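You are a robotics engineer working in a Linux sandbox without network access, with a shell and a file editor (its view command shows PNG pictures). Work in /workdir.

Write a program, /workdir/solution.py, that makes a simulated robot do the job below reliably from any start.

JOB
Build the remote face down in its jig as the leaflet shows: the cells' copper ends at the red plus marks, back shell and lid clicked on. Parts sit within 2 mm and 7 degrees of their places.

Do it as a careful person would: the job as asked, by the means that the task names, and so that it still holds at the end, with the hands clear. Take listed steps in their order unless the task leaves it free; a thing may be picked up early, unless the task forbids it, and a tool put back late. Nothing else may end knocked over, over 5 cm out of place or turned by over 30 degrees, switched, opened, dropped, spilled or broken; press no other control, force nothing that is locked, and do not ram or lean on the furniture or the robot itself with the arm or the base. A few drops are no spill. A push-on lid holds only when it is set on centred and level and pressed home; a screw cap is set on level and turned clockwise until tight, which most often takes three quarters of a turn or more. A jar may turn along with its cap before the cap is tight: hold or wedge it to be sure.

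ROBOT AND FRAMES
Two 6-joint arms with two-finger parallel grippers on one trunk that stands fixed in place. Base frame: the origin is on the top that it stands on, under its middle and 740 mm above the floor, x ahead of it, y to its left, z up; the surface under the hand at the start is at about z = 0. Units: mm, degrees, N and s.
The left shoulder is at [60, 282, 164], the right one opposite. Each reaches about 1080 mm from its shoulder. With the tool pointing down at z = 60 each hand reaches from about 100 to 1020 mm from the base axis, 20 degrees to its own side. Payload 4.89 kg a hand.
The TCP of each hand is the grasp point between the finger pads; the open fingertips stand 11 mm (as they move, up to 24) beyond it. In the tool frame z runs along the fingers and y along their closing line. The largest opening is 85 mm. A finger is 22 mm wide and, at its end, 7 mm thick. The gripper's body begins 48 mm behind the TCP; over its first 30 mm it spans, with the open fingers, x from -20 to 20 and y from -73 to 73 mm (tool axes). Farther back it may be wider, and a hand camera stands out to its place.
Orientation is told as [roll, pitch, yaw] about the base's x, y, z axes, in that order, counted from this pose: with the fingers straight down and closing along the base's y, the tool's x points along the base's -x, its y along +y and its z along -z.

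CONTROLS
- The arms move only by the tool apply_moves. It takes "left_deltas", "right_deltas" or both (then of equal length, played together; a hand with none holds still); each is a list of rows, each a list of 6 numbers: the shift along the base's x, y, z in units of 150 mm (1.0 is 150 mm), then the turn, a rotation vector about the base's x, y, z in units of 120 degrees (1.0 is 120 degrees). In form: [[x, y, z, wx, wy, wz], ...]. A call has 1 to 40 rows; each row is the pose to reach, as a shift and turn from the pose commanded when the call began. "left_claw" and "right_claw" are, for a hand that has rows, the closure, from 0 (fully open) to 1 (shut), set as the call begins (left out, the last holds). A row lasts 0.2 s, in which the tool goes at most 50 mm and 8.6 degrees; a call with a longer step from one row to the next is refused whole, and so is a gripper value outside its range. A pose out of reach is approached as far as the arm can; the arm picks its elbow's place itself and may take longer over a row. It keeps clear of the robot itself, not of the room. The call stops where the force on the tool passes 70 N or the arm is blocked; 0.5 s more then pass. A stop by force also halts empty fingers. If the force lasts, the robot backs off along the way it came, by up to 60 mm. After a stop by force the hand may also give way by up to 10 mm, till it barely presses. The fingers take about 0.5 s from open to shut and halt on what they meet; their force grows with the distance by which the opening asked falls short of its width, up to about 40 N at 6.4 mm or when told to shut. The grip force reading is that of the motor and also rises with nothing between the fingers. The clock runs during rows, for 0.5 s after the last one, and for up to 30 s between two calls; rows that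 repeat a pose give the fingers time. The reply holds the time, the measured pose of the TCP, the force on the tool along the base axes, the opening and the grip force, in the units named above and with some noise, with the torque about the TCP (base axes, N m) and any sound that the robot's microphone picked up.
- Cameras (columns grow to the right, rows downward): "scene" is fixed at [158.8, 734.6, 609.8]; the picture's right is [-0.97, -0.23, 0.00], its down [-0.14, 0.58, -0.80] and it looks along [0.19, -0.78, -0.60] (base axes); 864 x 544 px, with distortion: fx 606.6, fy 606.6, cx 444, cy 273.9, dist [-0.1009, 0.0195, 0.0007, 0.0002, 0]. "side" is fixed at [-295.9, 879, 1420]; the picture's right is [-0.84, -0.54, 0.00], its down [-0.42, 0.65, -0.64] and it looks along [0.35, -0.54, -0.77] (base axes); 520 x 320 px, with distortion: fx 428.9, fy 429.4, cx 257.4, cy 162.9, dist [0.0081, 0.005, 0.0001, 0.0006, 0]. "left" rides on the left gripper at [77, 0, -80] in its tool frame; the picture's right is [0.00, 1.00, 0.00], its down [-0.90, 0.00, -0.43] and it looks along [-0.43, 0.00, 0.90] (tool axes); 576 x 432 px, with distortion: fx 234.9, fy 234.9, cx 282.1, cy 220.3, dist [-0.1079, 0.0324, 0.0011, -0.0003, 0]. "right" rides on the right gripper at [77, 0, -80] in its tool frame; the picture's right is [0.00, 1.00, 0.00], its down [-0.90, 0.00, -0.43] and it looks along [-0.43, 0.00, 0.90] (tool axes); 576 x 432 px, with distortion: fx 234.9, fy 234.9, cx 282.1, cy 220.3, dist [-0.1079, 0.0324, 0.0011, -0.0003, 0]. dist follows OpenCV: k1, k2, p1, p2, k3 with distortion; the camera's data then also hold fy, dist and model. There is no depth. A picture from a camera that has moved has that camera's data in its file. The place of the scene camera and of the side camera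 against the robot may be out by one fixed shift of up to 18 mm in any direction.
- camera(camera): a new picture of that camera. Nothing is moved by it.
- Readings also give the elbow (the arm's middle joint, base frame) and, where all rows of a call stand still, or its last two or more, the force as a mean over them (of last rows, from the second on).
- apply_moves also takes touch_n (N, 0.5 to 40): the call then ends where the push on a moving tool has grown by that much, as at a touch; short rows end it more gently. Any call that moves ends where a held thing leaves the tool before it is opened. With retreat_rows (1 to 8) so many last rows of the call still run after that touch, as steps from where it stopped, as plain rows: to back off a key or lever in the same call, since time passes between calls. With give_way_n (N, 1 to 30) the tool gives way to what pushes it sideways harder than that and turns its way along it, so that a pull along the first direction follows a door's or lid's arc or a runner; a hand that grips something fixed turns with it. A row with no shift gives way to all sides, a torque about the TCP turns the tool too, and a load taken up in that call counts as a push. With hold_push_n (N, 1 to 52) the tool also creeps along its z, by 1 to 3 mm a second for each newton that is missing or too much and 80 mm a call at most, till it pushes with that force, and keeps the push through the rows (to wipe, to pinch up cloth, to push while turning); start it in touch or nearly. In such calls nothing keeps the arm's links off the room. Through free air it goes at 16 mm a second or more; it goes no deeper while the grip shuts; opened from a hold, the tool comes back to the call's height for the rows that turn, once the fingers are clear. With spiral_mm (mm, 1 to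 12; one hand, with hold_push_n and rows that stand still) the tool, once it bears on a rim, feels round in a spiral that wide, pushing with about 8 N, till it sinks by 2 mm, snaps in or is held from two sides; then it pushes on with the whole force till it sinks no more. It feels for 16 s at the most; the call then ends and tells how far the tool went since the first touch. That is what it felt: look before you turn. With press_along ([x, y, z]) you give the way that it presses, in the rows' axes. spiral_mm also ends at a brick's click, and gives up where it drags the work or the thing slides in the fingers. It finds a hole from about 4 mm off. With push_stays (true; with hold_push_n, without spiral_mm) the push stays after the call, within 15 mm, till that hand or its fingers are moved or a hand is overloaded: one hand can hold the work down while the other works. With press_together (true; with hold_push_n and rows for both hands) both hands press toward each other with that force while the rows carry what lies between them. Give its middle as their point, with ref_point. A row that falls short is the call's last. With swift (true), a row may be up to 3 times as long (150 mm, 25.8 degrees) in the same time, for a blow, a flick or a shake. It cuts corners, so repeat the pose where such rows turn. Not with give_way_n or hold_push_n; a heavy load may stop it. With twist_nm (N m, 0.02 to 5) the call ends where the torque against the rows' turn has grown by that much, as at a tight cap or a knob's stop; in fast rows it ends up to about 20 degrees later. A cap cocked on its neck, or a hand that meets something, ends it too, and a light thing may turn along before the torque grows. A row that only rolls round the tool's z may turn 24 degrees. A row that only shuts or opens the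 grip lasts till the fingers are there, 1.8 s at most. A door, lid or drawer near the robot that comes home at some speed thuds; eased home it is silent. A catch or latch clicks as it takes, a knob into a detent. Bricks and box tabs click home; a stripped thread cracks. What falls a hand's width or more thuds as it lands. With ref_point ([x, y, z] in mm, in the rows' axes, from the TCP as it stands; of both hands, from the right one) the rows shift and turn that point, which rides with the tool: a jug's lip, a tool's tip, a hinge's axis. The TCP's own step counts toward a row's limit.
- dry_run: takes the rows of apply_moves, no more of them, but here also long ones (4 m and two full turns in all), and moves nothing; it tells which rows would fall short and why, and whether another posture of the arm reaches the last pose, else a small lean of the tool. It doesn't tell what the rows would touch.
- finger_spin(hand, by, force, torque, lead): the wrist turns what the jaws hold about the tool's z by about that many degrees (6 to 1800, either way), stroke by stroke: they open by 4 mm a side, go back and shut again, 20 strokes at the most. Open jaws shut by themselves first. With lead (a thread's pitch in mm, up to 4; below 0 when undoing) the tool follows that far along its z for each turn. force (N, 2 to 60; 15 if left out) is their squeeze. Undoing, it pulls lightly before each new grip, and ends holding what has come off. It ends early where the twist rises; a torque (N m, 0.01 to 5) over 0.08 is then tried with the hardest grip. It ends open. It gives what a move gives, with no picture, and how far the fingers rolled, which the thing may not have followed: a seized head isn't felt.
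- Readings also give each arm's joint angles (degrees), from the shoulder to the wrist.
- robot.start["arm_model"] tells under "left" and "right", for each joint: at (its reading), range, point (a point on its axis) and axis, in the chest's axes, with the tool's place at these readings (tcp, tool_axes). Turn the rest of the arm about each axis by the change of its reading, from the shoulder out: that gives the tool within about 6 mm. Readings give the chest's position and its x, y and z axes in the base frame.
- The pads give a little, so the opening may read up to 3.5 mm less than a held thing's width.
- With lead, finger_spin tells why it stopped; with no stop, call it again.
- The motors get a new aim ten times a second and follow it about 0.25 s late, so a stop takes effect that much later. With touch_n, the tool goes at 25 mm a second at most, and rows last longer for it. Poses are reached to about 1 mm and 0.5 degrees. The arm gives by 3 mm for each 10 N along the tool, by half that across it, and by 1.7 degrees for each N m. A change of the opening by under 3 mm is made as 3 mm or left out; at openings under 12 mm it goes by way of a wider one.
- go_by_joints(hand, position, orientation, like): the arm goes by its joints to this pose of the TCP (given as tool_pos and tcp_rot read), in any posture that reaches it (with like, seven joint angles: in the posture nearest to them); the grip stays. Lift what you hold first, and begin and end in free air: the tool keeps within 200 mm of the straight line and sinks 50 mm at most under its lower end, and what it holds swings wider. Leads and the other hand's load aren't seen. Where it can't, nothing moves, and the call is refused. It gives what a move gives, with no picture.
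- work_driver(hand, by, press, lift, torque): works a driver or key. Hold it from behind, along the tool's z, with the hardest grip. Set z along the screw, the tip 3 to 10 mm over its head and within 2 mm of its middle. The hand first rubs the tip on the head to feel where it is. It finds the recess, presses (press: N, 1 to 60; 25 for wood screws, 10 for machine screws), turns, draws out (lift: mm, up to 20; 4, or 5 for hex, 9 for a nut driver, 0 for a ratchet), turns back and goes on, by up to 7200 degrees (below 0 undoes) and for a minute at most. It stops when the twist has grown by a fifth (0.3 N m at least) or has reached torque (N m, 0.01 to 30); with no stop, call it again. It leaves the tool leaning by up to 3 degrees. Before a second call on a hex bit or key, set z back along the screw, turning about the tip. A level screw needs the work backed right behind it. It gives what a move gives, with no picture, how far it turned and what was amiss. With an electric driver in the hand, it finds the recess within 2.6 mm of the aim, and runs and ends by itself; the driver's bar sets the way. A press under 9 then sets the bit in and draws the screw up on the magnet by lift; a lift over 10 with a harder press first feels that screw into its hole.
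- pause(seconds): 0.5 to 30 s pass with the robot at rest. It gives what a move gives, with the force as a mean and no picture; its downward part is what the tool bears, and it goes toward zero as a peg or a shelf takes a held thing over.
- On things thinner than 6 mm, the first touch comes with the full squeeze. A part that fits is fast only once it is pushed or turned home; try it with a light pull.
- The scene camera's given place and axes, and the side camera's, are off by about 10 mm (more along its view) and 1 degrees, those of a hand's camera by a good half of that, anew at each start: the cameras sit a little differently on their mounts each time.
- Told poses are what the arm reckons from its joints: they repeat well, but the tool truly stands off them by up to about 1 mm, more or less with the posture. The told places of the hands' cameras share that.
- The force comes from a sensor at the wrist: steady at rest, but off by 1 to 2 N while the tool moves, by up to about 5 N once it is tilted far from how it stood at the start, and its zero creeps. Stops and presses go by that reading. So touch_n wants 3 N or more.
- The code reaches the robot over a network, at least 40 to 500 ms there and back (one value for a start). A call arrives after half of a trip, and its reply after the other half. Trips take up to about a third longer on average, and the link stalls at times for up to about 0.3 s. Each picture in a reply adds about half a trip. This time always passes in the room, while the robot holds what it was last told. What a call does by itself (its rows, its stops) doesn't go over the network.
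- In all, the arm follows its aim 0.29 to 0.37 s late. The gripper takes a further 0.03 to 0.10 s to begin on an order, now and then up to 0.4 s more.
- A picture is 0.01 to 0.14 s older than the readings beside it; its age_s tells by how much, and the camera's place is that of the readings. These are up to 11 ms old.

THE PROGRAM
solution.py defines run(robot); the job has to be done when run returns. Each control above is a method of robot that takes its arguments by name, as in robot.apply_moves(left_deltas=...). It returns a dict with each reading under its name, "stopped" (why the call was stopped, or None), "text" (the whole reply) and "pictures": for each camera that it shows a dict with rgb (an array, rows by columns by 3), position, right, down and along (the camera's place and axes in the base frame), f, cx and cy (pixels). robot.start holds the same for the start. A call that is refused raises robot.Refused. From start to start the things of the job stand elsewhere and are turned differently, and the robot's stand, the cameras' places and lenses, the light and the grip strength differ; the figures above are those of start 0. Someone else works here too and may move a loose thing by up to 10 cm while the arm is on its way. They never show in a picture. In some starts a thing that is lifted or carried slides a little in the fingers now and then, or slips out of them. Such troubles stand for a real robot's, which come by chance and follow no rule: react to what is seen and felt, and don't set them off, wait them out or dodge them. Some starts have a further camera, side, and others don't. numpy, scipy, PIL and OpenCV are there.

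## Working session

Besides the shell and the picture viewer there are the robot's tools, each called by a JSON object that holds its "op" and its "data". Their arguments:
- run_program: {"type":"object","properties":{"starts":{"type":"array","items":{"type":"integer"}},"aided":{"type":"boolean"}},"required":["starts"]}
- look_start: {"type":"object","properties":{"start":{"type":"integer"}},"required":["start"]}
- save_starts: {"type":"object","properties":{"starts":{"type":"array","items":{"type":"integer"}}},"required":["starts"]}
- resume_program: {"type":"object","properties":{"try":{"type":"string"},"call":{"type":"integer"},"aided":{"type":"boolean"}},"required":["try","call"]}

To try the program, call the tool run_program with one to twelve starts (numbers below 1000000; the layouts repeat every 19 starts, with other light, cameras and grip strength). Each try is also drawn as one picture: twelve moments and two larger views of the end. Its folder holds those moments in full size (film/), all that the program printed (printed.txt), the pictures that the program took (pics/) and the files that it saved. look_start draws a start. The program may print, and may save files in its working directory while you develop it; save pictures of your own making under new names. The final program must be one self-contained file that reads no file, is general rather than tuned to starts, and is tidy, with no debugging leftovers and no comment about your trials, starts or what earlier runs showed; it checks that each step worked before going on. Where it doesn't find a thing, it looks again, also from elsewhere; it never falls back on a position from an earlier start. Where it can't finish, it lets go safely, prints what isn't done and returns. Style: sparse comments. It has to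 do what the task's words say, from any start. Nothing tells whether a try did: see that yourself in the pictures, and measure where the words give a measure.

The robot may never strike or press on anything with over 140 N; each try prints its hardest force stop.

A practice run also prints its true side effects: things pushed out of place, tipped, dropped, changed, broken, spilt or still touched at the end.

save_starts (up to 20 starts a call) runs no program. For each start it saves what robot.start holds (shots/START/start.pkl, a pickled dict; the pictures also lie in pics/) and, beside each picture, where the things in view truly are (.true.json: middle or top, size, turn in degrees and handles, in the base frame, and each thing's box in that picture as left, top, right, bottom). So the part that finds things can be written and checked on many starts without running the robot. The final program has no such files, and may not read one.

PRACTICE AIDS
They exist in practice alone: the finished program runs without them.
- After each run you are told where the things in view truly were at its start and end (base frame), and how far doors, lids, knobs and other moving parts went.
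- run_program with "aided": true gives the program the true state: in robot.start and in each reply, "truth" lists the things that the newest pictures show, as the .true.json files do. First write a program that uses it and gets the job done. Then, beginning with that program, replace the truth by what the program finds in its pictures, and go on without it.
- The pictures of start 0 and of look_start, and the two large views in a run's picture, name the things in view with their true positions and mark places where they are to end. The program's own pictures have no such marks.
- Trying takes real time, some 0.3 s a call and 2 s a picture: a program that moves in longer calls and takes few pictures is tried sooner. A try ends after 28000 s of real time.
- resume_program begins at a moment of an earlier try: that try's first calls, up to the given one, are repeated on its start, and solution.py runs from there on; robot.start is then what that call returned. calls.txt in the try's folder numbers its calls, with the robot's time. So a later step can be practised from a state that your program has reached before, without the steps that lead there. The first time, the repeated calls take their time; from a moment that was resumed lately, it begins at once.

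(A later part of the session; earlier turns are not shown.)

```bash
cd /workdir; cat src/p1*.py src/p2*.py
```

```text
"""Builds the remote in its jig with two arms, guided by the hand cameras and by touch.

Lengths are in mm and angles in degrees. Poses are 4x4 matrices.
"""
import contextlib
import functools
import itertools

import cv2
import numpy as np
from scipy import ndimage
from scipy.spatial.transform import Rotation


# ---------------------------------------------------------------- geometry

def pose(x=0.0, y=0.0, z=0.0, yaw=0.0, pitch=0.0, roll=0.0):
    T = np.eye(4)
    T[:3, :3] = Rotation.from_euler('xyz', [roll, pitch, yaw], degrees=True).as_matrix()
    T[:3, 3] = x, y, z
    return T


def twist(v):
    """Poses from shifts and rotation vectors, (..., 6)."""
    v = np.asarray(v, float)
    T = np.zeros(v.shape[:-1] + (4, 4))
    T[..., :3, :3] = Rotation.from_rotvec(v[..., 3:], degrees=True).as_matrix()
    T[..., :3, 3] = v[..., :3]
    T[..., 3, 3] = 1
    return T


def untwist(T):
    return np.r_[T[:3, 3], Rotation.from_matrix(T[:3, :3]).as_rotvec(degrees=True)]


def inv(T):
    return np.linalg.inv(T)


def apply(T, points):
    return np.asarray(points, float) @ T[:3, :3].T + T[:3, 3]


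def carry(poses, points):
    """The points at each of many poses."""
    return points @ poses[:, :3, :3].transpose(0, 2, 1) + poses[:, None, :3, 3]


def shifted(T, x=0.0, y=0.0, z=0.0):
    return pose(x, y, z) @ T


def wrap(angle):
    return (angle + 180.0) % 360.0 - 180.0


def norm(v):
    return np.linalg.norm(v, axis=-1)


def first(items):
    return items[0]


def yaw_of(T):
    return np.degrees(np.arctan2(T[1, 0] - T[0, 1], T[0, 0] + T[1, 1]))


def tilt_of(T):
    return np.degrees(np.arccos(np.clip(T[2, 2], -1, 1)))


def turn_between(A, B):
    return norm(untwist(inv(A) @ B)[3:])


def levelled(T):
    return pose(*T[:3, 3], yaw_of(T))


DOWN = pose(pitch=180)
CAMERA_LEAN = 25.5
NOMINAL_MOUNT = pose(77, 0, -80, pitch=-CAMERA_LEAN) @ pose(yaw=90)
PAD_HALF, PAD_THICK = 11.0, 6.6
FULL_OPENING = 85.2


def tip_reach(opening):
    """How far the fingertips stand beyond the TCP."""
    return np.interp(opening, [0, 12.5, 17.2, 25.2, 38.5, 51.2, 60, 68.5, 77, 85.2],
                     [24.0, 24.5, 24.55, 24.25, 23.15, 21.15, 19.25, 17.05, 14.3, 11.1])


def mirrored(boxes, xs=(1,), ys=(1, -1)):
    return [sorted((b[0] * i, b[1] * i)) + sorted((b[2] * j, b[3] * j)) + list(b[4:])
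            for b in boxes for i in xs for j in ys]


def gripper_boxes(opening):
    """The gripper in its tool frame, as boxes (x0, x1, y0, y1, z0, z1)."""
    y, tip = opening / 2, tip_reach(opening)
    return np.array(mirrored([[-PAD_HALF, PAD_HALF, y, y + PAD_THICK, tip - 38, tip],
                              [-8, 8, y, y + 13.5, tip - 38, tip - 4.5],
                              [-19.5, 19.5, y + 1, y + 17, tip - 50, tip - 33],
                              [-15, 15, y + 1, y + 35, tip - 58, tip - 36],
                              [-20, 20, min(y, 12), 74, -70, tip - 52],
                              [-38, 38, 0, 45, -150, -52]]))


def lattice(box, spacing=20.0):
    """Points that span a box."""
    axes = [np.linspace(low, high, 2 + int((high - low) / spacing)) for low, high in np.reshape(box, (3, 2))]
    return np.array(list(itertools.product(*axes)))


def blocked(points, eye, boxes, shrink=0.2):
    """Which points the boxes hide from the eye."""
    if not len(boxes):
        return np.zeros(len(points), bool)
    ray = (eye - points)[:, None] + 1e-9
    a = (boxes[:, 0::2] + shrink - points[:, None]) / ray
    b = (boxes[:, 1::2] - shrink - points[:, None]) / ray
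    near, far = np.minimum(a, b).max(2), np.maximum(a, b).min(2)
    return ((far > np.maximum(near, 0)) & (near < 1)).any(1)


def distance_to(points, boxes):
    """Signed distance from each point to the nearest box."""
    d = np.maximum(boxes[:, 0::2] - points[:, None], points[:, None] - boxes[:, 1::2])
    return (norm(np.maximum(d, 0)) + np.minimum(d.max(2), 0)).min(1)


def lift_over(points, things, margin=0.4):
    """How far the points have to be raised to clear the things, each given as (boxes, level pose)."""
    height = 0.0
    for boxes, T in things:
        p = apply(inv(T), points)[:, None]
        over = ((p[..., :2] > boxes[:, [0, 2]] - margin) & (p[..., :2] < boxes[:, [1, 3]] + margin)).all(2)
        height = max(height, (over * (boxes[:, 5] - p[..., 2])).max())
    return height


class Stuck(Exception):
    """A step could not be done this time."""


class Lost(Stuck):
    """A part was not found anywhere on the bench."""


# ---------------------------------------------------------------- models of the parts
# A part's x axis points to the remote's infrared end, its z axis up as it lies in the jig.

def line(a, b, gap=0.0, radius=0.0):
    """Edge samples: point, direction, facing normal, and the radius of a round outline."""
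    a, b = np.array(a, float), np.array(b, float)
    length = norm(b - a)
    n = int(np.clip((length - 2 * gap) / 1.3, 1, 36))
    t = gap + (np.arange(n) + 0.5) / n * (length - 2 * gap)
    return [np.r_[a + s * (b - a) / length, (b - a) / length, 0, 0, 0, radius] for s in t]


def rectangle(x, y, z, half_x, half_y, gap=0.6):
    corners = [(x + i * half_x, y + j * half_y, z) for i, j in ((1, 1), (-1, 1), (-1, -1), (1, -1))]
    return [e for k in range(4) for e in line(corners[k - 1], corners[k], gap)]


def uprights(xs, half_y, z0, z1):
    return [e for x in xs for y in (-half_y, half_y) for e in line((x, y, z0), (x, y, z1), 0.8)]


def compass(n):
    angles = np.arange(n) * 2 * np.pi / n
    return np.c_[np.cos(angles), np.sin(angles)]


def circle(x, y, z, radius, n=8):
    return [np.r_[x + radius * c, y + radius * s, z, -s, c, 0, 0, 0, 0, 0] for c, s in compass(n)]


def hoop(x, radius):
    return [np.r_[x, radius * c, radius * s, 0, -s, c, 0, c, s, 0] for c, s in compass(24)]


def both_sides(edges, xs=(1,)):
    return [e * np.r_[[i, j, 1] * 3, 1] for e in edges for i in xs for j in (1, -1)]


def plus_mark(x, y, z):
    arm = both_sides(line((1.2, 0.6, 0), (2.9, 0.6, 0)) + line((0.6, 1.2, 0), (0.6, 2.9, 0)), (1, -1))
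    return [e + np.r_[x, y, z, np.zeros(7)] for e in arm * 3]


def patch(x0, x1, y0, y1, z, nx=3, ny=3):
    return [(x, y, z) for x in np.linspace(x0, x1, nx) for y in np.linspace(y0, y1, ny)]


def ring(half_x, half_y, z):
    return patch(-half_x, half_x, -half_y, half_y, z, 6, 2) + patch(-half_x, half_x, -half_y, half_y, z, 2, 6)


def outline(colour, half_x, half_y, height, margin):
    """Probes that expect the colour just inside a box's outline and not just outside it."""
    return [(colour, 1, ring(half_x - margin, half_y - margin, height)),
            (colour, -1, ring(half_x + margin, half_y + margin, height), ring(half_x + margin, half_y + margin, 0))]


def flat_outline(colour, half_y, height):
    """The same for a thin part that lies on its face."""
    inside, outside = ([(0, y, x + height / 2) for x, y, _ in ring(height / 2 + m, half_y + m, 0)] for m in (-2, 3.5))
    return [(colour, 1, inside), (colour, -1, outside), ('ground', -0.5, inside), ('ground', 0.5, outside)]


def end_outline(colour, half_x, half_y, height):
    """The same for a thin part that stands on its end."""
    inside = [(-half_x / 2, y, x + height / 2) for x, y, _ in patch(2 - height / 2, height / 2 - 2, 2 - half_y, half_y - 2, 0, 3, 5)]
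    outside = [[(x, y, z + height / 2) for x, z, _ in ring(half_x + 2.5, height / 2 + 2.5, 0)] for y in (half_y, -half_y)]
    return [(colour, 1, inside), (colour, -0.7, *outside), ('ground', -0.5, inside),
            ('ground', 0.4, [(0, y, x + height / 2) for x, y, _ in ring(height / 2 + 3.5, half_y + 3.5, 0)])]


UPRIGHT, FLAT, ON_END, OVERTURNED = 'upright', 'flat', 'on end', 'overturned'
UPSIDE_DOWN = pose(pitch=180)


class Model:
    """Edges for exact fits, boxes for hiding and collisions, colour probes for searches.

    A probe is (colour, weight, points[, points]); of paired points the poorer match counts.
    Each posture has its own probes: a thin part may lie flat or stand on its end, others may lie upside down.
    Searches start from the rests (on the table or a stand), the perches (on the work) and, after a fall, the tumbles.
    The doubt is taken off the score of a part that other things easily resemble.
    """

    def __init__(self, name, edges, boxes, probes=(), rests=(pose(),), perches=(), tumbles=(), fallen=None, symmetric=False, doubt=0.0):
        self.name, self.rests, self.perches, self.tumbles, self.doubt = name, list(rests), list(perches), list(tumbles), doubt
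        self.edges = np.array(edges, float).reshape(-1, 10)
        self.boxes = np.array(boxes, float).reshape(-1, 6)
        self.probes = {posture: [(p[0], p[1], np.array(p[2:], float)) for p in group]
                       for posture, group in {UPRIGHT: probes, **(fallen or {})}.items()}
        self.low, self.high = self.boxes[:, 0::2].min(0), self.boxes[:, 1::2].max(0)
        self.middle = (self.low + self.high) / 2
        self.bounds = np.c_[self.low - 3, self.high + 3].reshape(1, 6)
        self.corners = np.array(list(itertools.product(*zip(self.low, self.high))))
        self.hull = lattice(np.c_[self.low, self.high])
        self.symmetries = [pose(), pose(yaw=180)][:1 + symmetric]

    def posture(self, T):
        fit = {UPRIGHT: abs(T[2, 2]), FLAT: abs(T[2, 0]), ON_END: abs(T[2, 1]), OVERTURNED: -2 * T[2, 2] - 0.3}
        return max(self.probes, key=fit.get)

    def lies_flat(self, T):
        return self.posture(T) == FLAT

    def grounded(self, T):
        return shifted(T, z=-apply(T, self.corners)[:, 2].min())

    def footprint(self, T):
        """An upright box round the part, and its frame."""
        frame = pose(*T[:2, 3], 0, yaw_of(T))
        corners = apply(inv(frame) @ T, self.corners)
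        return np.c_[corners.min(0), corners.max(0)].reshape(1, 6), frame

    def half_turned(self, T, axis):
        return T @ pose(*self.middle, **{axis: 180}) @ pose(*-self.middle)


KEYS = [((i - 1.5) * 12.5, (j - 1) * 12.5) for i in range(4) for j in range(3)]

JIG = Model(
    'front shell',
    both_sides(line((61, 32.75, 13), (84, 32.75, 13), 0.6) + line((84, 13.7, 13), (84, 32.75, 13), 0.6)
               + line((61, 25.6, 13), (61, 32.75, 13), 0.6) + line((77, 13.7, 13), (84, 13.7, 13), 0.6)
               + line((84, 13.7, 4.6), (84, 32.75, 4.6), 0.6) + line((61, 25.6, 4.6), (61, 32.75, 4.6), 0.6)
               + uprights((61, 84), 32.75, 4.6, 13), (1, -1))
    + rectangle(0, 0, 4.6, 104.5, 34.2, 2)
    + [e for x, y in KEYS for e in rectangle(x - 31.2, y, 11, 3.5, 5, 2)]
    + rectangle(9, 0, 11, 4.8, 11.3, 2) + rectangle(45, 0, 11, 15.4, 14.4, 2),
    [[-104.5, 104.5, -34.2, 34.2, 0, 4.6], [-76.4, 76.4, -25.2, 25.2, 9, 11]]
    + mirrored([[61, 84, 25.3, 32.75, 4.6, 13], [76.8, 84, 13.7, 32.75, 4.6, 13]], (1, -1))
    + mirrored([[-76.4, 76.4, 23.2, 25.2, 9, 16], [74.5, 76.4, 8.3, 25.2, 9, 16], [-76.4, -74.5, -1, 25.2, 9, 16],
                [24.7, 65.3, 17.3, 19.3, 9, 14], [24.7, 26.7, -1, 19.3, 9, 14], [63.3, 65.3, -1, 19.3, 9, 14],
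                [69.3, 71.3, 5, 13.4, 9, 16], [18, 23, 10.5, 15.5, 9, 16.1], [-65.5, -60.5, 9.5, 14.5, 9, 16.1]])
    + [[19.3, 21.7, -14.2, -11.8, 16, 20], [-64.2, -61.8, 10.8, 13.2, 16, 20]],
    [('navy', 2, [(i * x, j * y, 13) for i in (1, -1) for j in (1, -1)
                  for x, y in ((64, 29), (70, 29), (76, 29), (81, 29), (80.5, 22), (80.5, 16.5))]),
     ('navy', -1, [(i * x, j * y, 13) for i in (1, -1) for j in (1, -1) for x, y in ((54, 29), (92, 22), (70, 19), (81, 5))]),
     ('neutral', 1, patch(-100, 100, -8, 8, 8, 9, 2))])

DISPLAY = Model(
    'display', rectangle(0, 0, 4.3, 18, 17) + rectangle(0, 0, 0, 18, 17) + rectangle(-15.25, 0, 4.8, 1.75, 14),
    [[-18, 18, -17, 17, 0, 4.3]],
    [('pink', 1, patch(-15.2, -15.2, -12.5, 12.5, 4.6, 1, 8)), ('neutral', 1, patch(-10, 15.5, -14.5, 14.5, 4.3, 4, 4)),
     ('pink', -0.5, patch(-15.2, -15.2, -16, 16, 4.6, 1, 2) + patch(-11, -11, -12, 12, 4.3, 1, 2)),
     ('spot', -0.4, patch(-9, 13, -12, 12, 4.3, 5, 5)), ('neutral', -0.3, ring(20.5, 19.5, 4.3), ring(20.5, 19.5, 0))],
    [pose(z=17), pose()], [pose(z=12)])

MAT = Model(
    'key mat',
    rectangle(0, 0, 3.3, 25, 19, 3) + rectangle(0, 0, 0, 25, 19, 3) + [e for x, y in KEYS for e in circle(x, y, 3.5, 1.75)],
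    [[-25, 25, -19, 19, 0, 3.3], [-22, 22, -17, 17, -3, 0]],
    outline('neutral', 25, 19, 3.3, 2.5)
    + [('spot', 1, [(x, y, 3.4) for x, y in KEYS]), ('spot', -1, patch(-12.5, 12.5, -6.25, 6.25, 3.3, 3, 2))],
    [pose(z=20), pose(z=3)], symmetric=True)

BUTTON = Model(
    'power button',
    rectangle(0, 0, 4, 6.5, 14, 2) + rectangle(0, 0, 0, 6.5, 14, 2) + rectangle(0, 0, -4, 4.5, 11, 2) + circle(0, 0, 4.2, 1.75, 12),
    [[-6.4, 6.4, -13.8, 13.8, 0, 4], [-4.5, 4.5, -11, 11, -4, 0]],
    outline('orange', 6.4, 13.8, 4, 2) + [('spot', 0.3, [(0, 0, 4.1)])], [pose(z=21), pose(z=4)],
    tumbles=[UPSIDE_DOWN, pose(pitch=70)], symmetric=True,
    fallen={OVERTURNED: outline('orange', 6.4, 13.8, 4, 2) + [('orange', 0.3, *[[p] for p in patch(-2.5, 2.5, -2.5, 2.5, -2, 3, 3)])]})

WINDOW_PROFILE = [(-2.3, 0), (-2.3, 11), (0.1, 11), (0.1, 8), (1.9, 8), (2.3, 3), (2.3, 0)]
WINDOW = Model(
    'red window',
    both_sides([e for z in (0, 11.5) for a, b in zip(WINDOW_PROFILE, WINDOW_PROFILE[1:]) for e in line((*a, z), (*b, z), 0.2)])
    + uprights((-2.3, 0.1), 11, 0, 11.5) + uprights((1.9,), 8, 0, 11.5),
    [[-2.3, 0.1, -11, 11, 0, 11.5], [-1, 1.9, -8, 8, 0, 11.5], [-1, 2.3, -3, 3, 0, 11.5]],
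    [('red', 1, patch(-1.2, 1.2, -7, 7, 11.5, 2, 4) + patch(-1.1, -1.1, -10, 10, 11.5, 1, 2) + patch(0, 0, -7, 7, 5, 1, 4)),
     ('red', -0.7, ring(4.8, 13.5, 11.5), ring(4.8, 13.5, 0)),
     ('ground', -0.5, patch(-1.2, 1.2, -7, 7, 11.5, 2, 4)), ('ground', 0.4, patch(-5, 5, -14, 14, 11.5, 2, 2))],
    [pose(), pose(z=8), pose(z=2.3, pitch=90), pose(z=2.3, pitch=-90), pose(z=11, roll=90)],
    [pose(z=13), pose(z=17, pitch=90), pose(z=17, pitch=-90)],
    fallen={FLAT: flat_outline('red', 11, 11.5), ON_END: end_outline('red', 2.3, 11, 11.5)})

BOARD = Model(
    'circuit board',
    rectangle(0, 0, 1.6, 67, 20, 2) + rectangle(0, 0, 0, 67, 20, 2) + both_sides(rectangle(-15, 9.5, 1.8, 3.25, 3.25) * 2)
    + circle(21.5, -13, 1.6, 1.8) + circle(-62, 12, 1.6, 1.8) + circle(3, 0, 9.6, 6, 24) + rectangle(38.5, 0, 3, 5.8, 5.8),
    [[-67, 67, -20, 20, 0, 1.6], [-2, 8, -5, 5, 1, 9.6], [32.7, 44.3, -5.8, 5.8, 1, 3]],
    outline('green', 67, 20, 1.6, 3)
    + [('green', -0.5, patch(-15, -15, -9.5, 9.5, 1.8, 1, 2) + patch(36, 41, -3, 3, 3, 2, 2) + [(3, 0, 9.6)]),
       ('green', 0.5, patch(15, 15, -12, 12, 1.6, 1, 2) + patch(-41, -36, -3, 3, 1.6, 2, 2))], [pose(z=17), pose(z=2)])

BACK = Model(
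    'back shell',
    both_sides(line((-15.8, 25.2, 17.5), (76.4, 25.2, 17.5), 1) + line((-76.4, 25.2, 8.3), (-16, 25.2, 8.3), 1)
               + line((-76.4, 25.2, 0), (76.4, 25.2, 0), 1) + line((76.4, 0, 17.5), (76.4, 25.2, 17.5), 0.6)
               + line((-15.8, 0, 17.5), (-15.8, 25.2, 17.5), 0.6) + line((-76.4, 0, 8.3), (-76.4, 25.2, 8.3), 0.6)
               + line((-76.4, 0, 0), (-76.4, 25.2, 0), 0.6) + line((76.4, 8.3, 0), (76.4, 25.2, 0), 0.6))
    + uprights((76.4,), 25.2, 0, 17.5) + uprights((-76.4,), 25.2, 0, 8.3)
    + plus_mark(-36, 9.5, 5.1) + plus_mark(-52, -9.5, 5.1),
    [[-15.8, 76.4, -25.2, 25.2, 0, 17.5], [-76.4, 0, -25.2, 25.2, 0, 5], [-76.4, -74.4, -25.2, 25.2, 0, 8.3],
     [-21.5, -15, -23, 23, 0, 14.7], [-72, -64.3, -17, 17, 0, 10.7], [-70, 70, -23, 23, -4, 0]]
    + mirrored([[-76.4, 0, 23.2, 25.2, 0, 8.3]]
               + [[x - 2.2, x + 2.2, y - 1, y + 1, 0, 10] for x in (-58, -30) for y in (2.9, 16.1)]),
    [('neutral', 1, patch(-12, 73, -22, 22, 17.5, 7, 3) + patch(-73, -26, -21, 21, 7, 4, 2)),
     ('neutral', -1, ring(80.4, 29.2, 17.5), ring(80.4, 29.2, 0)),
     ('spot', 0.4, [(-36, 9.5, 5), (-52, -9.5, 5)]), ('spot', -0.4, patch(0, 66, -15, 15, 17.5, 6, 2))],
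    [pose(z=12), pose(z=4)], [pose(z=21)])

PLATE_TOP = patch(0, 0, -13, 13, 10.5, 1, 10)
PAST_PLATE = patch(0, 0, -19, 19, 10.5, 1, 2) + patch(0, 0, -23, 23, 10.5, 1, 2)
PLATE = Model(
    'contact plate', rectangle(0, 0, 10.5, 1.0, 14.7) + rectangle(0, 0, 0, 1.5, 15),
    [[-1.5, 1.5, -15, 15, 0, 10.5]],
    [('sheen', 0.7, PLATE_TOP), ('spot', 0.4, PLATE_TOP), ('brown', -0.8, PLATE_TOP), ('red', -1, PLATE_TOP), ('navy', -1, PLATE_TOP),
     ('ground', 0.6, patch(-6, -6, -12, 12, 10.5, 1, 5) + PAST_PLATE, patch(6, 6, -12, 12, 10.5, 1, 5) + PAST_PLATE),
     ('sheen', -0.5, PAST_PLATE), ('spot', -0.4, PAST_PLATE), ('spot', -0.6, ring(7, 20, 10.5), ring(7, 20, 0))],
    [pose(), pose(z=8), pose(z=1.5, pitch=90)], [pose(z=22), pose(z=27, pitch=90), pose(z=35, pitch=90)],
    fallen={FLAT: flat_outline('neutral', 15, 10.5)}, symmetric=True, doubt=0.15)

CELL = Model(
    'cell', line((-22, 0, 0), (21, 0, 0), 1, 5.1) + line((-22, 0, 0), (21, 0, 0), 1, -5.1)
    + [e for x in (-21.5, 12.0, 21.0) for e in hoop(x, 5.1)],
    [[-22.1, 22.1, -3.6, 3.6, -3.6, 3.6], [-22.1, 22.1, -5.1, 5.1, -0.1, 0.1], [-22.1, 22.1, -0.1, 0.1, -5.1, 5.1]],
    [('copper', 1, patch(15, 19, -2.5, 2.5, 1, 3, 3)), ('neutral', 0.6, patch(-18, 8, -3, 3, 1, 7, 2)),
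     ('dark', 0.6, patch(-18, 8, -3.5, 3.5, 0, 7, 2)), ('dark', -0.6, patch(-18, 8, -9, 9, 0, 7, 2)),
     ('copper', -0.4, patch(15, 19, -9, 9, 0, 2, 2) + [(27, 0, 0)]), ('dark', -0.2, patch(-28, -28, -2, 2, 0, 1, 3))],
    [pose(z=19), pose(z=5.1)], [pose(z=30)])

LID = Model(
    'battery lid',
    rectangle(0, 0, 9.2, 30, 25.1, 1) + both_sides(line((-30, 25.1, 0), (30, 25.1, 0), 1) + line((-30, 0, 0), (-30, 25.1, 0), 1))
    + both_sides(line((-28, 23.1, 0), (30, 23.1, 0), 1) + line((-28, 0, 0), (-28, 23.1, 0), 1) + line((30, 0, 7.2), (30, 23.1, 7.2), 1))
    + uprights((-30, 30), 25.1, 0, 9.2) + [e for x in (17.4, 20, 22.6) for e in line((x, -9, 9.2), (x, 9, 9.2), 1)],
    [[-30, 30, -25.1, 25.1, 7.2, 9.2], [-30, -28, -25.1, 25.1, 0, 9.2]]
    + mirrored([[-30, 30, 23.1, 25.1, 0, 9.2], [-12, 12, 21.9, 23.1, -3.8, 9.2]]),
    outline('blue', 30, 25.1, 9.2, 2.5), [pose(z=3.8)], [pose(z=16), pose(z=29)], [UPSIDE_DOWN],
    {OVERTURNED: outline('blue', 30, 25.1, 9.2, 2.5)})

SHEET = [(x, -96 + 0.51 * z, z) for x in np.linspace(-203, 203, 11) for z in (8, 20)]
BEFORE_SHEET = patch(-203, 203, -104, -104, 0, 11, 1) + patch(-218, 218, -100, -92, 0, 2, 3)
LEAFLET = Model(
    'leaflet', [], [[-210, 210, -97 + 0.51 * z, 97, z, z + 15] for z in range(0, 265, 15)],
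    [('paper', 1, SHEET), ('table', -1, SHEET), ('table', 1, BEFORE_SHEET), ('paper', -1, BEFORE_SHEET)])


def finger_model(opening):
    y, tip = opening / 2, tip_reach(opening)
    edges = line((-PAD_HALF, y, tip - 34), (-PAD_HALF, y, tip - 4)) + line((-7, y, tip), (7, y, tip)) * 2
    return Model('fingers', both_sides(edges), gripper_boxes(opening)[:2])
```

```bash
cd /workdir; cat src/p3*.py
```

```text
# ---------------------------------------------------------------- vision

# Colours are logarithms of red / green, blue / green and green. The ranges are counted from the table's colour.
TABLE_HUE = np.array([-0.23, -0.14])
COLOURS = {
    'table': ((-0.13, -0.07, -1.2), (0.07, 0.12, 0.6)),
    'neutral': ((0.13, 0.09, -3.0), (0.3, 0.25, 2.0)),
    'paper': ((0.21, 0.04, 0.15), (0.3, 0.12, 1.0)),
    'dark': ((0.05, -0.05, -9.0), (0.4, 0.35, -0.8)),
    'navy': ((-0.5, 0.38, -1.5), (0.1, 1.2, 0.2)),
    'blue': ((-0.12, 0.26, -0.7), (0.1, 0.5, 1.0)),
    'wood': ((0.42, -0.38, -1.3), (0.58, -0.13, 0.6)),
    'brown': ((0.42, -1.5, -3.0), (1.2, -0.17, 0.6)),
    'green': ((-3.0, -1.5, -1.5), (-0.03, -0.09, 1.0)),
    'orange': ((0.68, -3.0, -1.0), (1.5, -0.38, 1.0)),
    'copper': ((0.64, -1.5, -1.5), (1.1, -0.22, 0.5)),
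    'pink': ((0.48, 0.27, -1.2), (1.3, 0.8, 0.6)),
    'red': ((0.42, 0.06, -3.0), (3.0, 0.6, 0.6)),
}
COLOUR_FADE = (0.08, 0.08, 0.35)
GRID = 4
RECOGNISED, CONVINCING = 1.1, 1.5


def read(image, pixels):
    return cv2.remap(image, *pixels, cv2.INTER_LINEAR)


class View:
    """A picture of a hand camera with the hand's pose."""

    def __init__(self, picture, hand):
        self.hand, self.tool, self.opening = hand, hand.tool, hand.opening
        self.picture = picture
        self.lens = [float(v) for v in (picture['f'], picture['fy'], picture['cx'], picture['cy'], *picture['dist'])]
        self.rgb = picture['rgb'].astype(np.float32)
        self.gripper = gripper_boxes(self.opening)
        self.grid = np.mgrid[GRID // 2:self.rgb.shape[0]:GRID, GRID // 2:self.rgb.shape[1]:GRID][::-1].transpose(1, 2, 0)

    @property
    def camera(self):
        return self.tool @ self.hand.mount

    def through_lens(self, x, y, depth):
        depth = np.maximum(depth, 1e-3)
        x, y = np.clip(x / depth, -2, 2), np.clip(y / depth, -2, 2)
        fx, fy, cx, cy, k1, k2, p1, p2, k3 = self.lens
        r = x * x + y * y
        s = 1 + r * (k1 + r * (k2 + r * k3)) + 2 * p1 * y + 2 * p2 * x
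        return fx * (x * s + p2 * r) + cx, fy * (y * s + p1 * r) + cy

    def project(self, points, camera=None):
        C = self.camera if camera is None else camera
        return np.stack(self.through_lens(*((points - C[:3, 3]) @ C[:3, :3]).T), -1)

    def pixels(self, poses, points):
        """The columns and rows at which the points are seen, for each of many poses."""
        to_camera = (inv(self.camera) @ poses)[:, :3].transpose(1, 0, 2).astype(np.float32)
        return self.through_lens(*to_camera @ np.c_[points, np.ones(len(points))].T.astype(np.float32))

    def on_plane(self, pixels, z):
        fx, fy, cx, cy, *distortion = self.lens
        K = np.array([[fx, 0, cx], [0, fy, cy], [0, 0, 1]])
        flat = cv2.undistortPoints(np.array(pixels, float).reshape(-1, 1, 2), K, np.array(distortion))[:, 0]
        rays = np.c_[flat, np.ones(len(flat))] @ self.camera[:3, :3].T
        eye = self.camera[:3, 3]
        return eye + rays * ((eye[2] - z) / np.maximum(-rays[:, 2], 0.05))[:, None]

    def hidden(self, points, T, boxes):
        to_local = inv(T)
        return blocked(apply(to_local, points), apply(to_local, self.camera[:3, 3]), boxes)

    def colours(self):
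        red, green, blue = np.log(cv2.GaussianBlur(self.rgb, (0, 0), 0.7) + 3).transpose(2, 0, 1)
        colours = np.dstack([red - green, blue - green, green])
        table = colours[(abs(colours[..., :2] - TABLE_HUE) < 0.1).all(2)]
        return colours - (np.median(table, 0) if len(table) > 5000 else np.r_[TABLE_HUE, np.median(green)]).astype(np.float32)

    def mask(self, chosen):
        return cv2.resize(chosen.reshape(self.grid.shape[:2]).astype(np.float32), self.rgb.shape[1::-1])

    def past_fingers(self):
        hidden = self.hidden(self.on_plane(self.grid, 10), self.tool, self.gripper[:-2] + [-1, 1] * 3)
        return self.mask(~hidden & (self.grid[..., 1].ravel() < 0.9 * len(self.rgb)))

    def free(self):
        """Where the picture shows the bench, and neither the fingers nor the leaflet or a wall."""
        room, ground = self.hand.room, self.on_plane(self.grid, 10)
        return self.past_fingers * self.mask(room.holds(ground) & ~self.hidden(ground, room.leaflet, room.leaflet_boxes + [-8, 8, -5, 0, 0, 0]))

    @functools.lru_cache(maxsize=48)
    def likeness(self, colour, blur=0.0):
        """From 0 to 1, how well each pixel has the colour.

        A 'spot' is anything small that stands out; 'sheen' is a streak that is bluer than both its sides.
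        """
        if blur:
            like = cv2.GaussianBlur(self.likeness(colour), (0, 0), blur)
        elif colour == 'ground':
            like = np.maximum(self.likeness('table'), self.likeness('wood'))
        elif colour == 'sheen':
            disc = cv2.getStructuringElement(cv2.MORPH_ELLIPSE, (15, 15))
            rise = cv2.morphologyEx(cv2.GaussianBlur(self.colours[..., 1], (0, 0), 1.0), cv2.MORPH_TOPHAT, disc)
            like = np.clip((rise - np.median(rise) - 0.012) / 0.06, 0, 1)
        elif colour == 'spot':
            fine = self.colours * np.float32([2.5, 2.5, 1])
            around = (cv2.medianBlur(np.clip(fine * 32 + 128.5, 0, 255).astype(np.uint8), 17) - np.float32(128)) / 32
            like = np.clip((norm(fine - around) - 0.12) / 0.25, 0, 1)
        else:
            like = 1
            for channel, low, high, fade in zip(cv2.split(self.colours), *COLOURS[colour], COLOUR_FADE):
                like = like * np.clip(1 - np.maximum(low - channel, channel - high) / fade, 0, 1)
        return like.astype(np.float32)

    def sample(self, image, T, points):
        return read(image, self.pixels(T[None], np.array(points, float)))[0]

    def shows(self, model, T):
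        return self.sample(self.free, T, model.corners).min() > 0.5

    def match(self, model, poses, blur=0.7, masked=True):
        """How well the colours fit the model at each of the poses, 1 at best."""
        total, probes = 0, model.probes[model.posture(poses[0])]
        for colour, weight, points in probes:
            pixels = [self.pixels(poses, p) for p in points]
            like = functools.reduce(np.minimum, [read(self.likeness(colour, blur), p) for p in pixels])
            seen = read(self.free if masked else self.past_fingers, pixels[0])
            total = total + weight * (like * seen).sum(1) / np.maximum(seen.sum(1), 0.7 * seen.shape[1])
        return total / sum(max(0, probe[1]) for probe in probes)

    def visible_edges(self, model, T, screens=()):
        """The model's edge samples that are in sight: point, pixel and direction in the picture."""
        point, along, facing, radius = np.split(model.edges, [3, 6, 9], axis=1)
        ray = apply(inv(T), self.camera[:3, 3]) - point
        side = np.cross(along, ray)
        point = point + radius * side / norm(side)[:, None]
        world = apply(T, point)
        pixel = self.project(world)
        tangent = self.project(apply(T, point + 0.1 * along)) - pixel
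        seen = (pixel > 10).all(1) & (pixel < np.array(self.rgb.shape[1::-1]) - 10).all(1) & (norm(tangent) > 0.03)
        seen &= (facing * ray).sum(1) >= 0.25 * norm(facing) * norm(ray)
        seen &= ~self.hidden(world, T, model.boxes)
        if model.name != 'fingers':
            seen &= ~self.hidden(world, self.tool, self.gripper + [-0.7, 0.7, 0, 0, 0, 0.5])
        for other, at in screens:
            seen &= ~self.hidden(world, at, other.boxes + [-0.5, 0.5] * 3)
        return point[seen], pixel[seen], tangent[seen] / norm(tangent[seen])[:, None]

    def gradients(self):
        smooth = cv2.GaussianBlur(self.rgb, (0, 0), 0.9)
        scale = 8 * (cv2.blur(smooth.mean(2), (7, 7)) + 0.3 * self.rgb.mean())[..., None]
        x, y = (cv2.Sobel(smooth, cv2.CV_32F, *order) / scale for order in ((1, 0), (0, 1)))
        return np.dstack([(y * y).sum(2), -2 * (x * y).sum(2), (x * x).sum(2)])

    def edge_match(self, edges, poses):
        """For each pose, the share of the given edge samples that fall on an edge running their way."""
        point, (tx, ty) = edges[0], edges[2].T
        if len(point) < 5:
            return np.zeros(len(poses))
        yy, xy, xx = cv2.split(read(self.gradients, self.pixels(poses, point)))
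        slope = np.sqrt(np.maximum((tx * tx - ty * ty) * (yy - xx) + 2 * tx * ty * xy, 0))
        return (slope / (slope + 0.1)).mean(1)

    def find_edges(self, model, T, reach, screens=()):
        """For the model's visible edge samples: point, nearest edge pixel, edge normal and weight."""
        point, pixel, tangent = self.visible_edges(model, T, screens)
        if not len(point):
            return point, pixel, tangent, np.zeros(0)
        normal = tangent[:, ::-1] * [1, -1]
        offsets = np.arange(-reach - 1, reach + 1.01, 0.25)
        profile = 0
        for k in (-1, 0, 1):
            at = (pixel[:, None] + normal[:, None] * offsets[:, None] + k * tangent[:, None]).astype(np.float32)
            profile = profile + cv2.remap(self.rgb, at[..., 0], at[..., 1], cv2.INTER_CUBIC) / 3
        slope = 4 * norm(ndimage.gaussian_filter1d(profile, 2.0, axis=1, order=1, mode='nearest'))
        slope /= profile.mean((1, 2))[:, None] + 0.3 * self.rgb.mean()
        inner = offsets[1:-1]
        peak = (slope[:, 1:-1] >= slope[:, :-2]) & (slope[:, 1:-1] > slope[:, 2:]) & (abs(inner) <= reach)
        merit = peak * slope[:, 1:-1] * np.exp(-0.5 * (inner / (0.6 * reach)) ** 2)
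        best = merit.argmax(1) + 1
        a, b, c = (slope[np.arange(len(best)), best + k] for k in (-1, 0, 1))
        shift = offsets[best] + 0.125 * np.clip((a - c) / np.minimum(a - 2 * b + c, -1e-9), -1, 1)
        return point, pixel + normal * shift[:, None], normal, (merit.max(1) > 0) * np.clip((b - 0.03) / 0.15, 0, 1)

    def edge_errors(self, found, T, camera=None):
        point, pixel, normal, _ = found
        return ((self.project(apply(T, point), camera) - pixel) * normal).sum(1)


def solve(errors, weights, x, spread, scale, rounds=3):
    """Robust Gauss-Newton steps with a prior around zero; returns the solution and its covariance."""
    prior = 0.5 / np.asarray(spread, float) ** 2
    for _ in range(rounds):
        e = errors(x)
        J = np.array([(errors(x + 1e-3 * d) - e) * 1e3 for d in np.eye(len(x))]).T
        w = weights / (1 + (e / scale) ** 2)
        H = J.T @ (J * w[:, None]) + np.diag(prior)
        x = x - np.linalg.solve(H, J.T @ (w * e) + prior * x)
    return x, inv(H)


def varied(model, T, axes):
    """A function that shifts T along the axes and turns it about the model's middle."""
    frame = axes.copy()
    frame[:3, 3] = apply(T, model.middle)
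    local = inv(frame) @ T
    return lambda x: frame @ twist(x) @ local


def fit_edges(model, guess, views, spread, screens=(), axes=pose(), reaches=(3, 2, 1.5, 1.5)):
    """Refines a pose; also returns the share of the visible edges that lie where the model has them."""
    at, x = varied(model, guess, axes), np.zeros(6)
    for reach in reaches:
        found = [view.find_edges(model, at(x), reach, screens) for view in views]
        weights = np.concatenate([f[3] for f in found])
        if weights.sum() < 5:
            return guess, 0.0

        def errors(x):
            T = at(x)
            return np.concatenate([view.edge_errors(f, T) for view, f in zip(views, found)])
        x, _ = solve(errors, weights, x, spread, max(0.35, reach / 4), 2)
    return at(x), float(np.mean(weights * np.exp(-0.5 * (errors(x) / 0.5) ** 2)))


def climb(model, guess, score, spread, axes=pose(), rounds=5):
    """Random search for a better pose."""
    at, x, random = varied(model, guess, axes), np.zeros(6), np.random.default_rng(0)
    for k in range(rounds):
        tries = x + random.normal(size=(300, 6)) * spread * 0.6 ** k
        tries[0] = x
        x = tries[score(at(tries)).argmax()]
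    return at(x)


def colour_match(model, views, poses, blur=0.7):
    return sum(view.match(model, poses, blur) for view in views) / len(views)


def refine(model, guess, views, spread, screens=()):
    """Brings a rough pose onto the part by colours and edges; returns a score, 2 at best, and the pose."""
    edges = [view.visible_edges(model, guess, screens) for view in views]
    T = climb(model, guess, lambda poses: sum(view.match(model, poses) + view.edge_match(e, poses)
                                              for view, e in zip(views, edges)), np.array(spread) * (np.array(spread) > 0.6))
    T, quality = fit_edges(model, T, views, spread, screens)
    return quality + colour_match(model, views, T[None])[0], T


def thinned(points, spacing):
    return points[np.sort(np.unique(np.round(points[:, :2] / spacing) @ [1, 1e5], return_index=True)[1])]


def search(model, views, rests, where=None, count=3, effort=30000):
    """Rough poses, anywhere in the first view, at which the colours suit the model best."""
    turns = twist(np.outer(np.arange(0, 360 / len(model.symmetries), 7.5), np.eye(6)[5]))
    view, starts, scores = views[0], [], []
    for rest in rests:
        colour, _, points = model.probes[model.posture(rest)][0]
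        anchor = points[0][norm(points[0] - model.middle).argmin()]
        like = view.likeness(colour, 0.7) * view.free
        pixels = np.argwhere(like > 0.45)
        if not len(pixels):
            continue
        pixels = pixels[np.argsort(-view.likeness(colour, 1.5)[tuple(pixels.T)])]
        seeds, spacing = thinned(view.on_plane(pixels[:, ::-1], apply(rest, anchor)[2]), 2.0), 2.0
        seeds = seeds[where(seeds)] if where else seeds
        while len(seeds) * len(turns) > effort:
            spacing *= 1.2
            seeds = thinned(seeds, spacing)
        if len(seeds):
            poses = np.repeat((turns @ rest)[None], len(seeds), 0)
            poses[..., :3, 3] += seeds[:, None] - carry(turns @ rest, anchor[None])[:, 0]
            starts.append(poses.reshape(-1, 4, 4))
            scores.append(colour_match(model, views, starts[-1], 1.5))
    if not starts:
        return []
    starts, scores, found = np.concatenate(starts), np.concatenate(scores), []
    while len(found) < count and scores.max() > 0.2:
        best = scores.argmax()
        found.append(climb(model, starts[best], functools.partial(colour_match, model, views), np.array([4, 4, 0, 0, 0, 4]), rounds=4))
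        pixels = view.project(carry(starts, model.middle[None])[:, 0])
        scores[norm(pixels - pixels[best]) < 0.6 * norm(view.project(apply(found[-1], model.corners)) - pixels[best]).max()] = 0
    return found


def recognise(model, views, doubts, guesses=()):
    """The likeliest pose of a part in any of the views, as (score, pose, view).

    Each doubt is (model, pose, penalty): something else is there, or the part was looked for there in vain.
    """
    fits = []
    for view in views:
        def penalty(points):
            return sum(cost * view.hidden(points, T, other.bounds) for other, T, cost in doubts) + np.zeros(len(points))
        for T in [*guesses, *search(model, [view], model.rests, lambda p: penalty(p) == 0),
                  *search(model, [view], model.rests + model.perches, lambda p: penalty(p) > 0, 2)]:
            score, T = refine(model, T, [view], [2, 2, 3, 2, 2, 3])
            score -= penalty(apply(T, model.middle)[None])[0] + model.doubt * (1 + 1.5 * model.lies_flat(T))
            fits.append((score, T, view))
    return max(fits, key=first, default=(0, None, None))


def at_rest(model, T, rest, eye):
    """The pose that looks like T from the eye, but lies as the rest does."""
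    middle, level = apply(T, model.middle), apply(rest, model.middle)
    axis = int(model.posture(rest) != ON_END)
    U = pose(yaw=np.angle(complex(*T[:2, axis]) / complex(*rest[:2, axis]), deg=True)) @ rest
    return shifted(U, *(eye + (middle - eye) * (eye[2] - level[2]) / (eye[2] - middle[2]) - apply(U, model.middle)))


def sunk(model, T, screens):
    """How far the pose has the part's middle inside the table or the work."""
    middle = apply(T, model.middle)
    return max(-middle[2], lift_over(middle[None], [(other.boxes, at) for other, at in screens], 0))


def after_fall(model, guess, views, screens):
    """Fits of a part that lies near the guess, but may have landed at any height, tilted or upside down."""
    view, fits, tilted = views[0], [], 0.18 if model.lies_flat(guess) else 0.08
    middle = view.project(apply(guess, model.middle)[None])
    reach = 1.5 * norm(view.project(apply(guess, model.corners)) - middle).max()
    lies = {tuple(np.round(rest[2, :3])): rest for rest in model.rests if model.posture(rest) in (model.posture(guess), UPRIGHT)}
    for lie in map(model.grounded, [*lies.values(), *model.tumbles]):
        rough = [T for z in range(0, 36, 4)
                 for T in search(model, views, [shifted(lie, z=z)], lambda p: norm(view.project(p) - middle) < reach, 1, 4000)]
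        for T in sorted(rough, key=lambda T: -colour_match(model, views, T[None])[0])[:2]:
            for U in [T, model.half_turned(T, 'yaw')][:3 - len(model.symmetries)]:
                for spread, doubt in (([2, 2, 3, 0.2, 0.2, 3], 0.02), ([3, 3, 4, 12, 12, 4], tilted), ([2, 2, 2, 5, 5, 3], tilted)):
                    score, U = refine(model, U, views, spread, screens)
                    fits.append((score - doubt, U))
    return fits


def settle_on(model, guess, views, screens=(), disturbed=False):
    """The best of the ways in which the part may lie at about this place, as (score, pose)."""
    eye, flat = views[0].camera[:3, 3], model.lies_flat(guess)
    guesses = [guess] if flat or len(model.symmetries) > 1 else [guess, model.half_turned(guess, 'yaw')]
    fits = [refine(model, at_rest(model, T, rest, eye), views, [2, 2, 0.4, 0.4, 0.4, 3], screens)
            for T in guesses for rest in model.rests + model.perches if model.posture(rest) == model.posture(guess)]
    for T in guesses + [max(fits, key=first)[1]]:
        score, T = refine(model, T, views, [3, 3, 3, 4, 4, 4], screens)
        fits.append((score - (0.06 if len(views) > 1 and not flat else 0.15), T))
    if len(views) > 1 and (disturbed or max(fits, key=first)[0] < CONVINCING):
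        fits += after_fall(model, guess, views, screens)
    score, T = max(((score - 0.15 * min(sunk(model, T, screens), 4), T) for score, T in fits), key=first)
    if flat and T[:3, 2] @ guess[:3, 2] < 0:
        T = model.half_turned(T, 'roll')
    return score, T


def track(model, held, view):
    """How a held part sits in the fingers now, given how it sat before."""
    guess, firm = view.tool @ held, [1, 0.5, 0.5, 0.7, 2, 1.5]
    edges = view.visible_edges(model, guess)

    def unlikely(poses):
        return 0.006 * norm(carry(poses, model.corners) - apply(guess, model.corners)).mean(1) ** 1.5
    slid = climb(model, guess, lambda poses: view.edge_match(edges, poses) + 0.3 * view.match(model, poses) - unlikely(poses),
                 np.array([4, 0, 3, 0, 7, 0]), view.tool)
    T, quality = fit_edges(model, guess, [view], firm, axes=view.tool)
    slid, better = fit_edges(model, slid, [view], [1, 0.5, 1, 0.7, 2, 1.5], axes=view.tool)
    return (inv(view.tool) @ slid, better) if better - unlikely(slid[None])[0] > quality + 0.1 else (inv(view.tool) @ T, quality)


def cramped(model, T, view):
    """Whether something stands close to the foot of a part that lies flat."""
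    points = [(0, y, -z) for y in np.linspace(-20, 20, 9) for z in (5, 9, 13, 17)]
    ground, seen = view.sample(view.likeness('table' if T[2, 3] < 7 else 'wood'), T, points), view.sample(view.free, T, points)
    return ((1 - ground) * seen).mean() > 0.1


def bareness(model, T, view, way):
    """How much bare table the view shows on this side of the part; anything else counts against it."""
    points = np.vstack([apply(T, model.corners) * [1, 1, 0] + distance * way for distance in range(10, 61, 10)])
    seen = view.sample(view.free, pose(), points) * ~view.hidden(points, T, model.bounds)
    return (seen * (view.sample(view.likeness('table', 1.5), pose(), points) - 0.7)).mean()


def table_points(view):
    bare = cv2.erode(view.likeness('table', 2), np.ones((3, 3)))
    points = view.on_plane(view.grid[bare[view.grid[..., 1], view.grid[..., 0]] > 0.6], 0)
    return points[points[:, 0] > 100]


def find_leaflet(views):
    def score(poses):
        return sum(view.match(LEAFLET, poses, 1.5, masked=False) for view in views)
    poses = twist([(x, y, 0, 0, 0, yaw) for x in range(480, 720, 8) for y in range(-300, 301, 40) for yaw in range(-130, -49, 4)])
    T = poses[score(poses).argmax()]
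    for _ in range(3):
        T = climb(LEAFLET, T, score, np.array([80, 4, 0, 0, 0, 1.5]), T)
    return T


def find_jig(view):
    fits = [refine(JIG, U, [view], [5, 5, 5, 2, 2, 2]) for T in search(JIG, [view], JIG.rests) for U in (T, JIG.half_turned(T, 'yaw'))]
    return max(fits, key=first, default=(0, None))


def fit_mount(hand, views, jig_poses):
    """Finds how the camera truly sits on the hand, from views of the jig and of the fingers."""
    jig = pose(*np.mean([T[:2, 3] for T in jig_poses], 0), 0, yaw_of(jig_poses[0]))
    spread = [20, 20, 0.4, 0.1, 0.1, 5, 10, 10, 10, 2, 2, 2]
    x = np.zeros(12)
    jig_edges = [view.find_edges(JIG, T, 1.5) for view, T in zip(views, jig_poses)]
    finger_edges = []
    for scale, reach in ((30, 0), (3, 0), (0.7, 3), (0.5, 2), (0.35, 1.5), (0.35, 1.5)):
        if reach:
            jig_edges = [view.find_edges(JIG, jig @ twist(x[:6]), reach) for view in views]
            finger_edges = [view.find_edges(finger_model(view.opening), view.tool, reach) for view in views]

        def errors(x):
            T, mount = jig @ twist(x[:6]), NOMINAL_MOUNT @ twist(x[6:])
            return np.concatenate([v.edge_errors(f, T, v.tool @ mount) for v, f in zip(views, jig_edges)]
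                                  + [v.edge_errors(f, v.tool, v.tool @ mount) for v, f in zip(views, finger_edges)])
        weights = np.concatenate([f[3] for f in jig_edges + finger_edges])
        x, _ = solve(errors, weights, x, spread, scale)
        hand.mount = NOMINAL_MOUNT @ twist(x[6:])
    return jig @ twist(x[:6]), float(np.mean(weights * np.exp(-0.5 * (errors(x) / 0.5) ** 2)))
```

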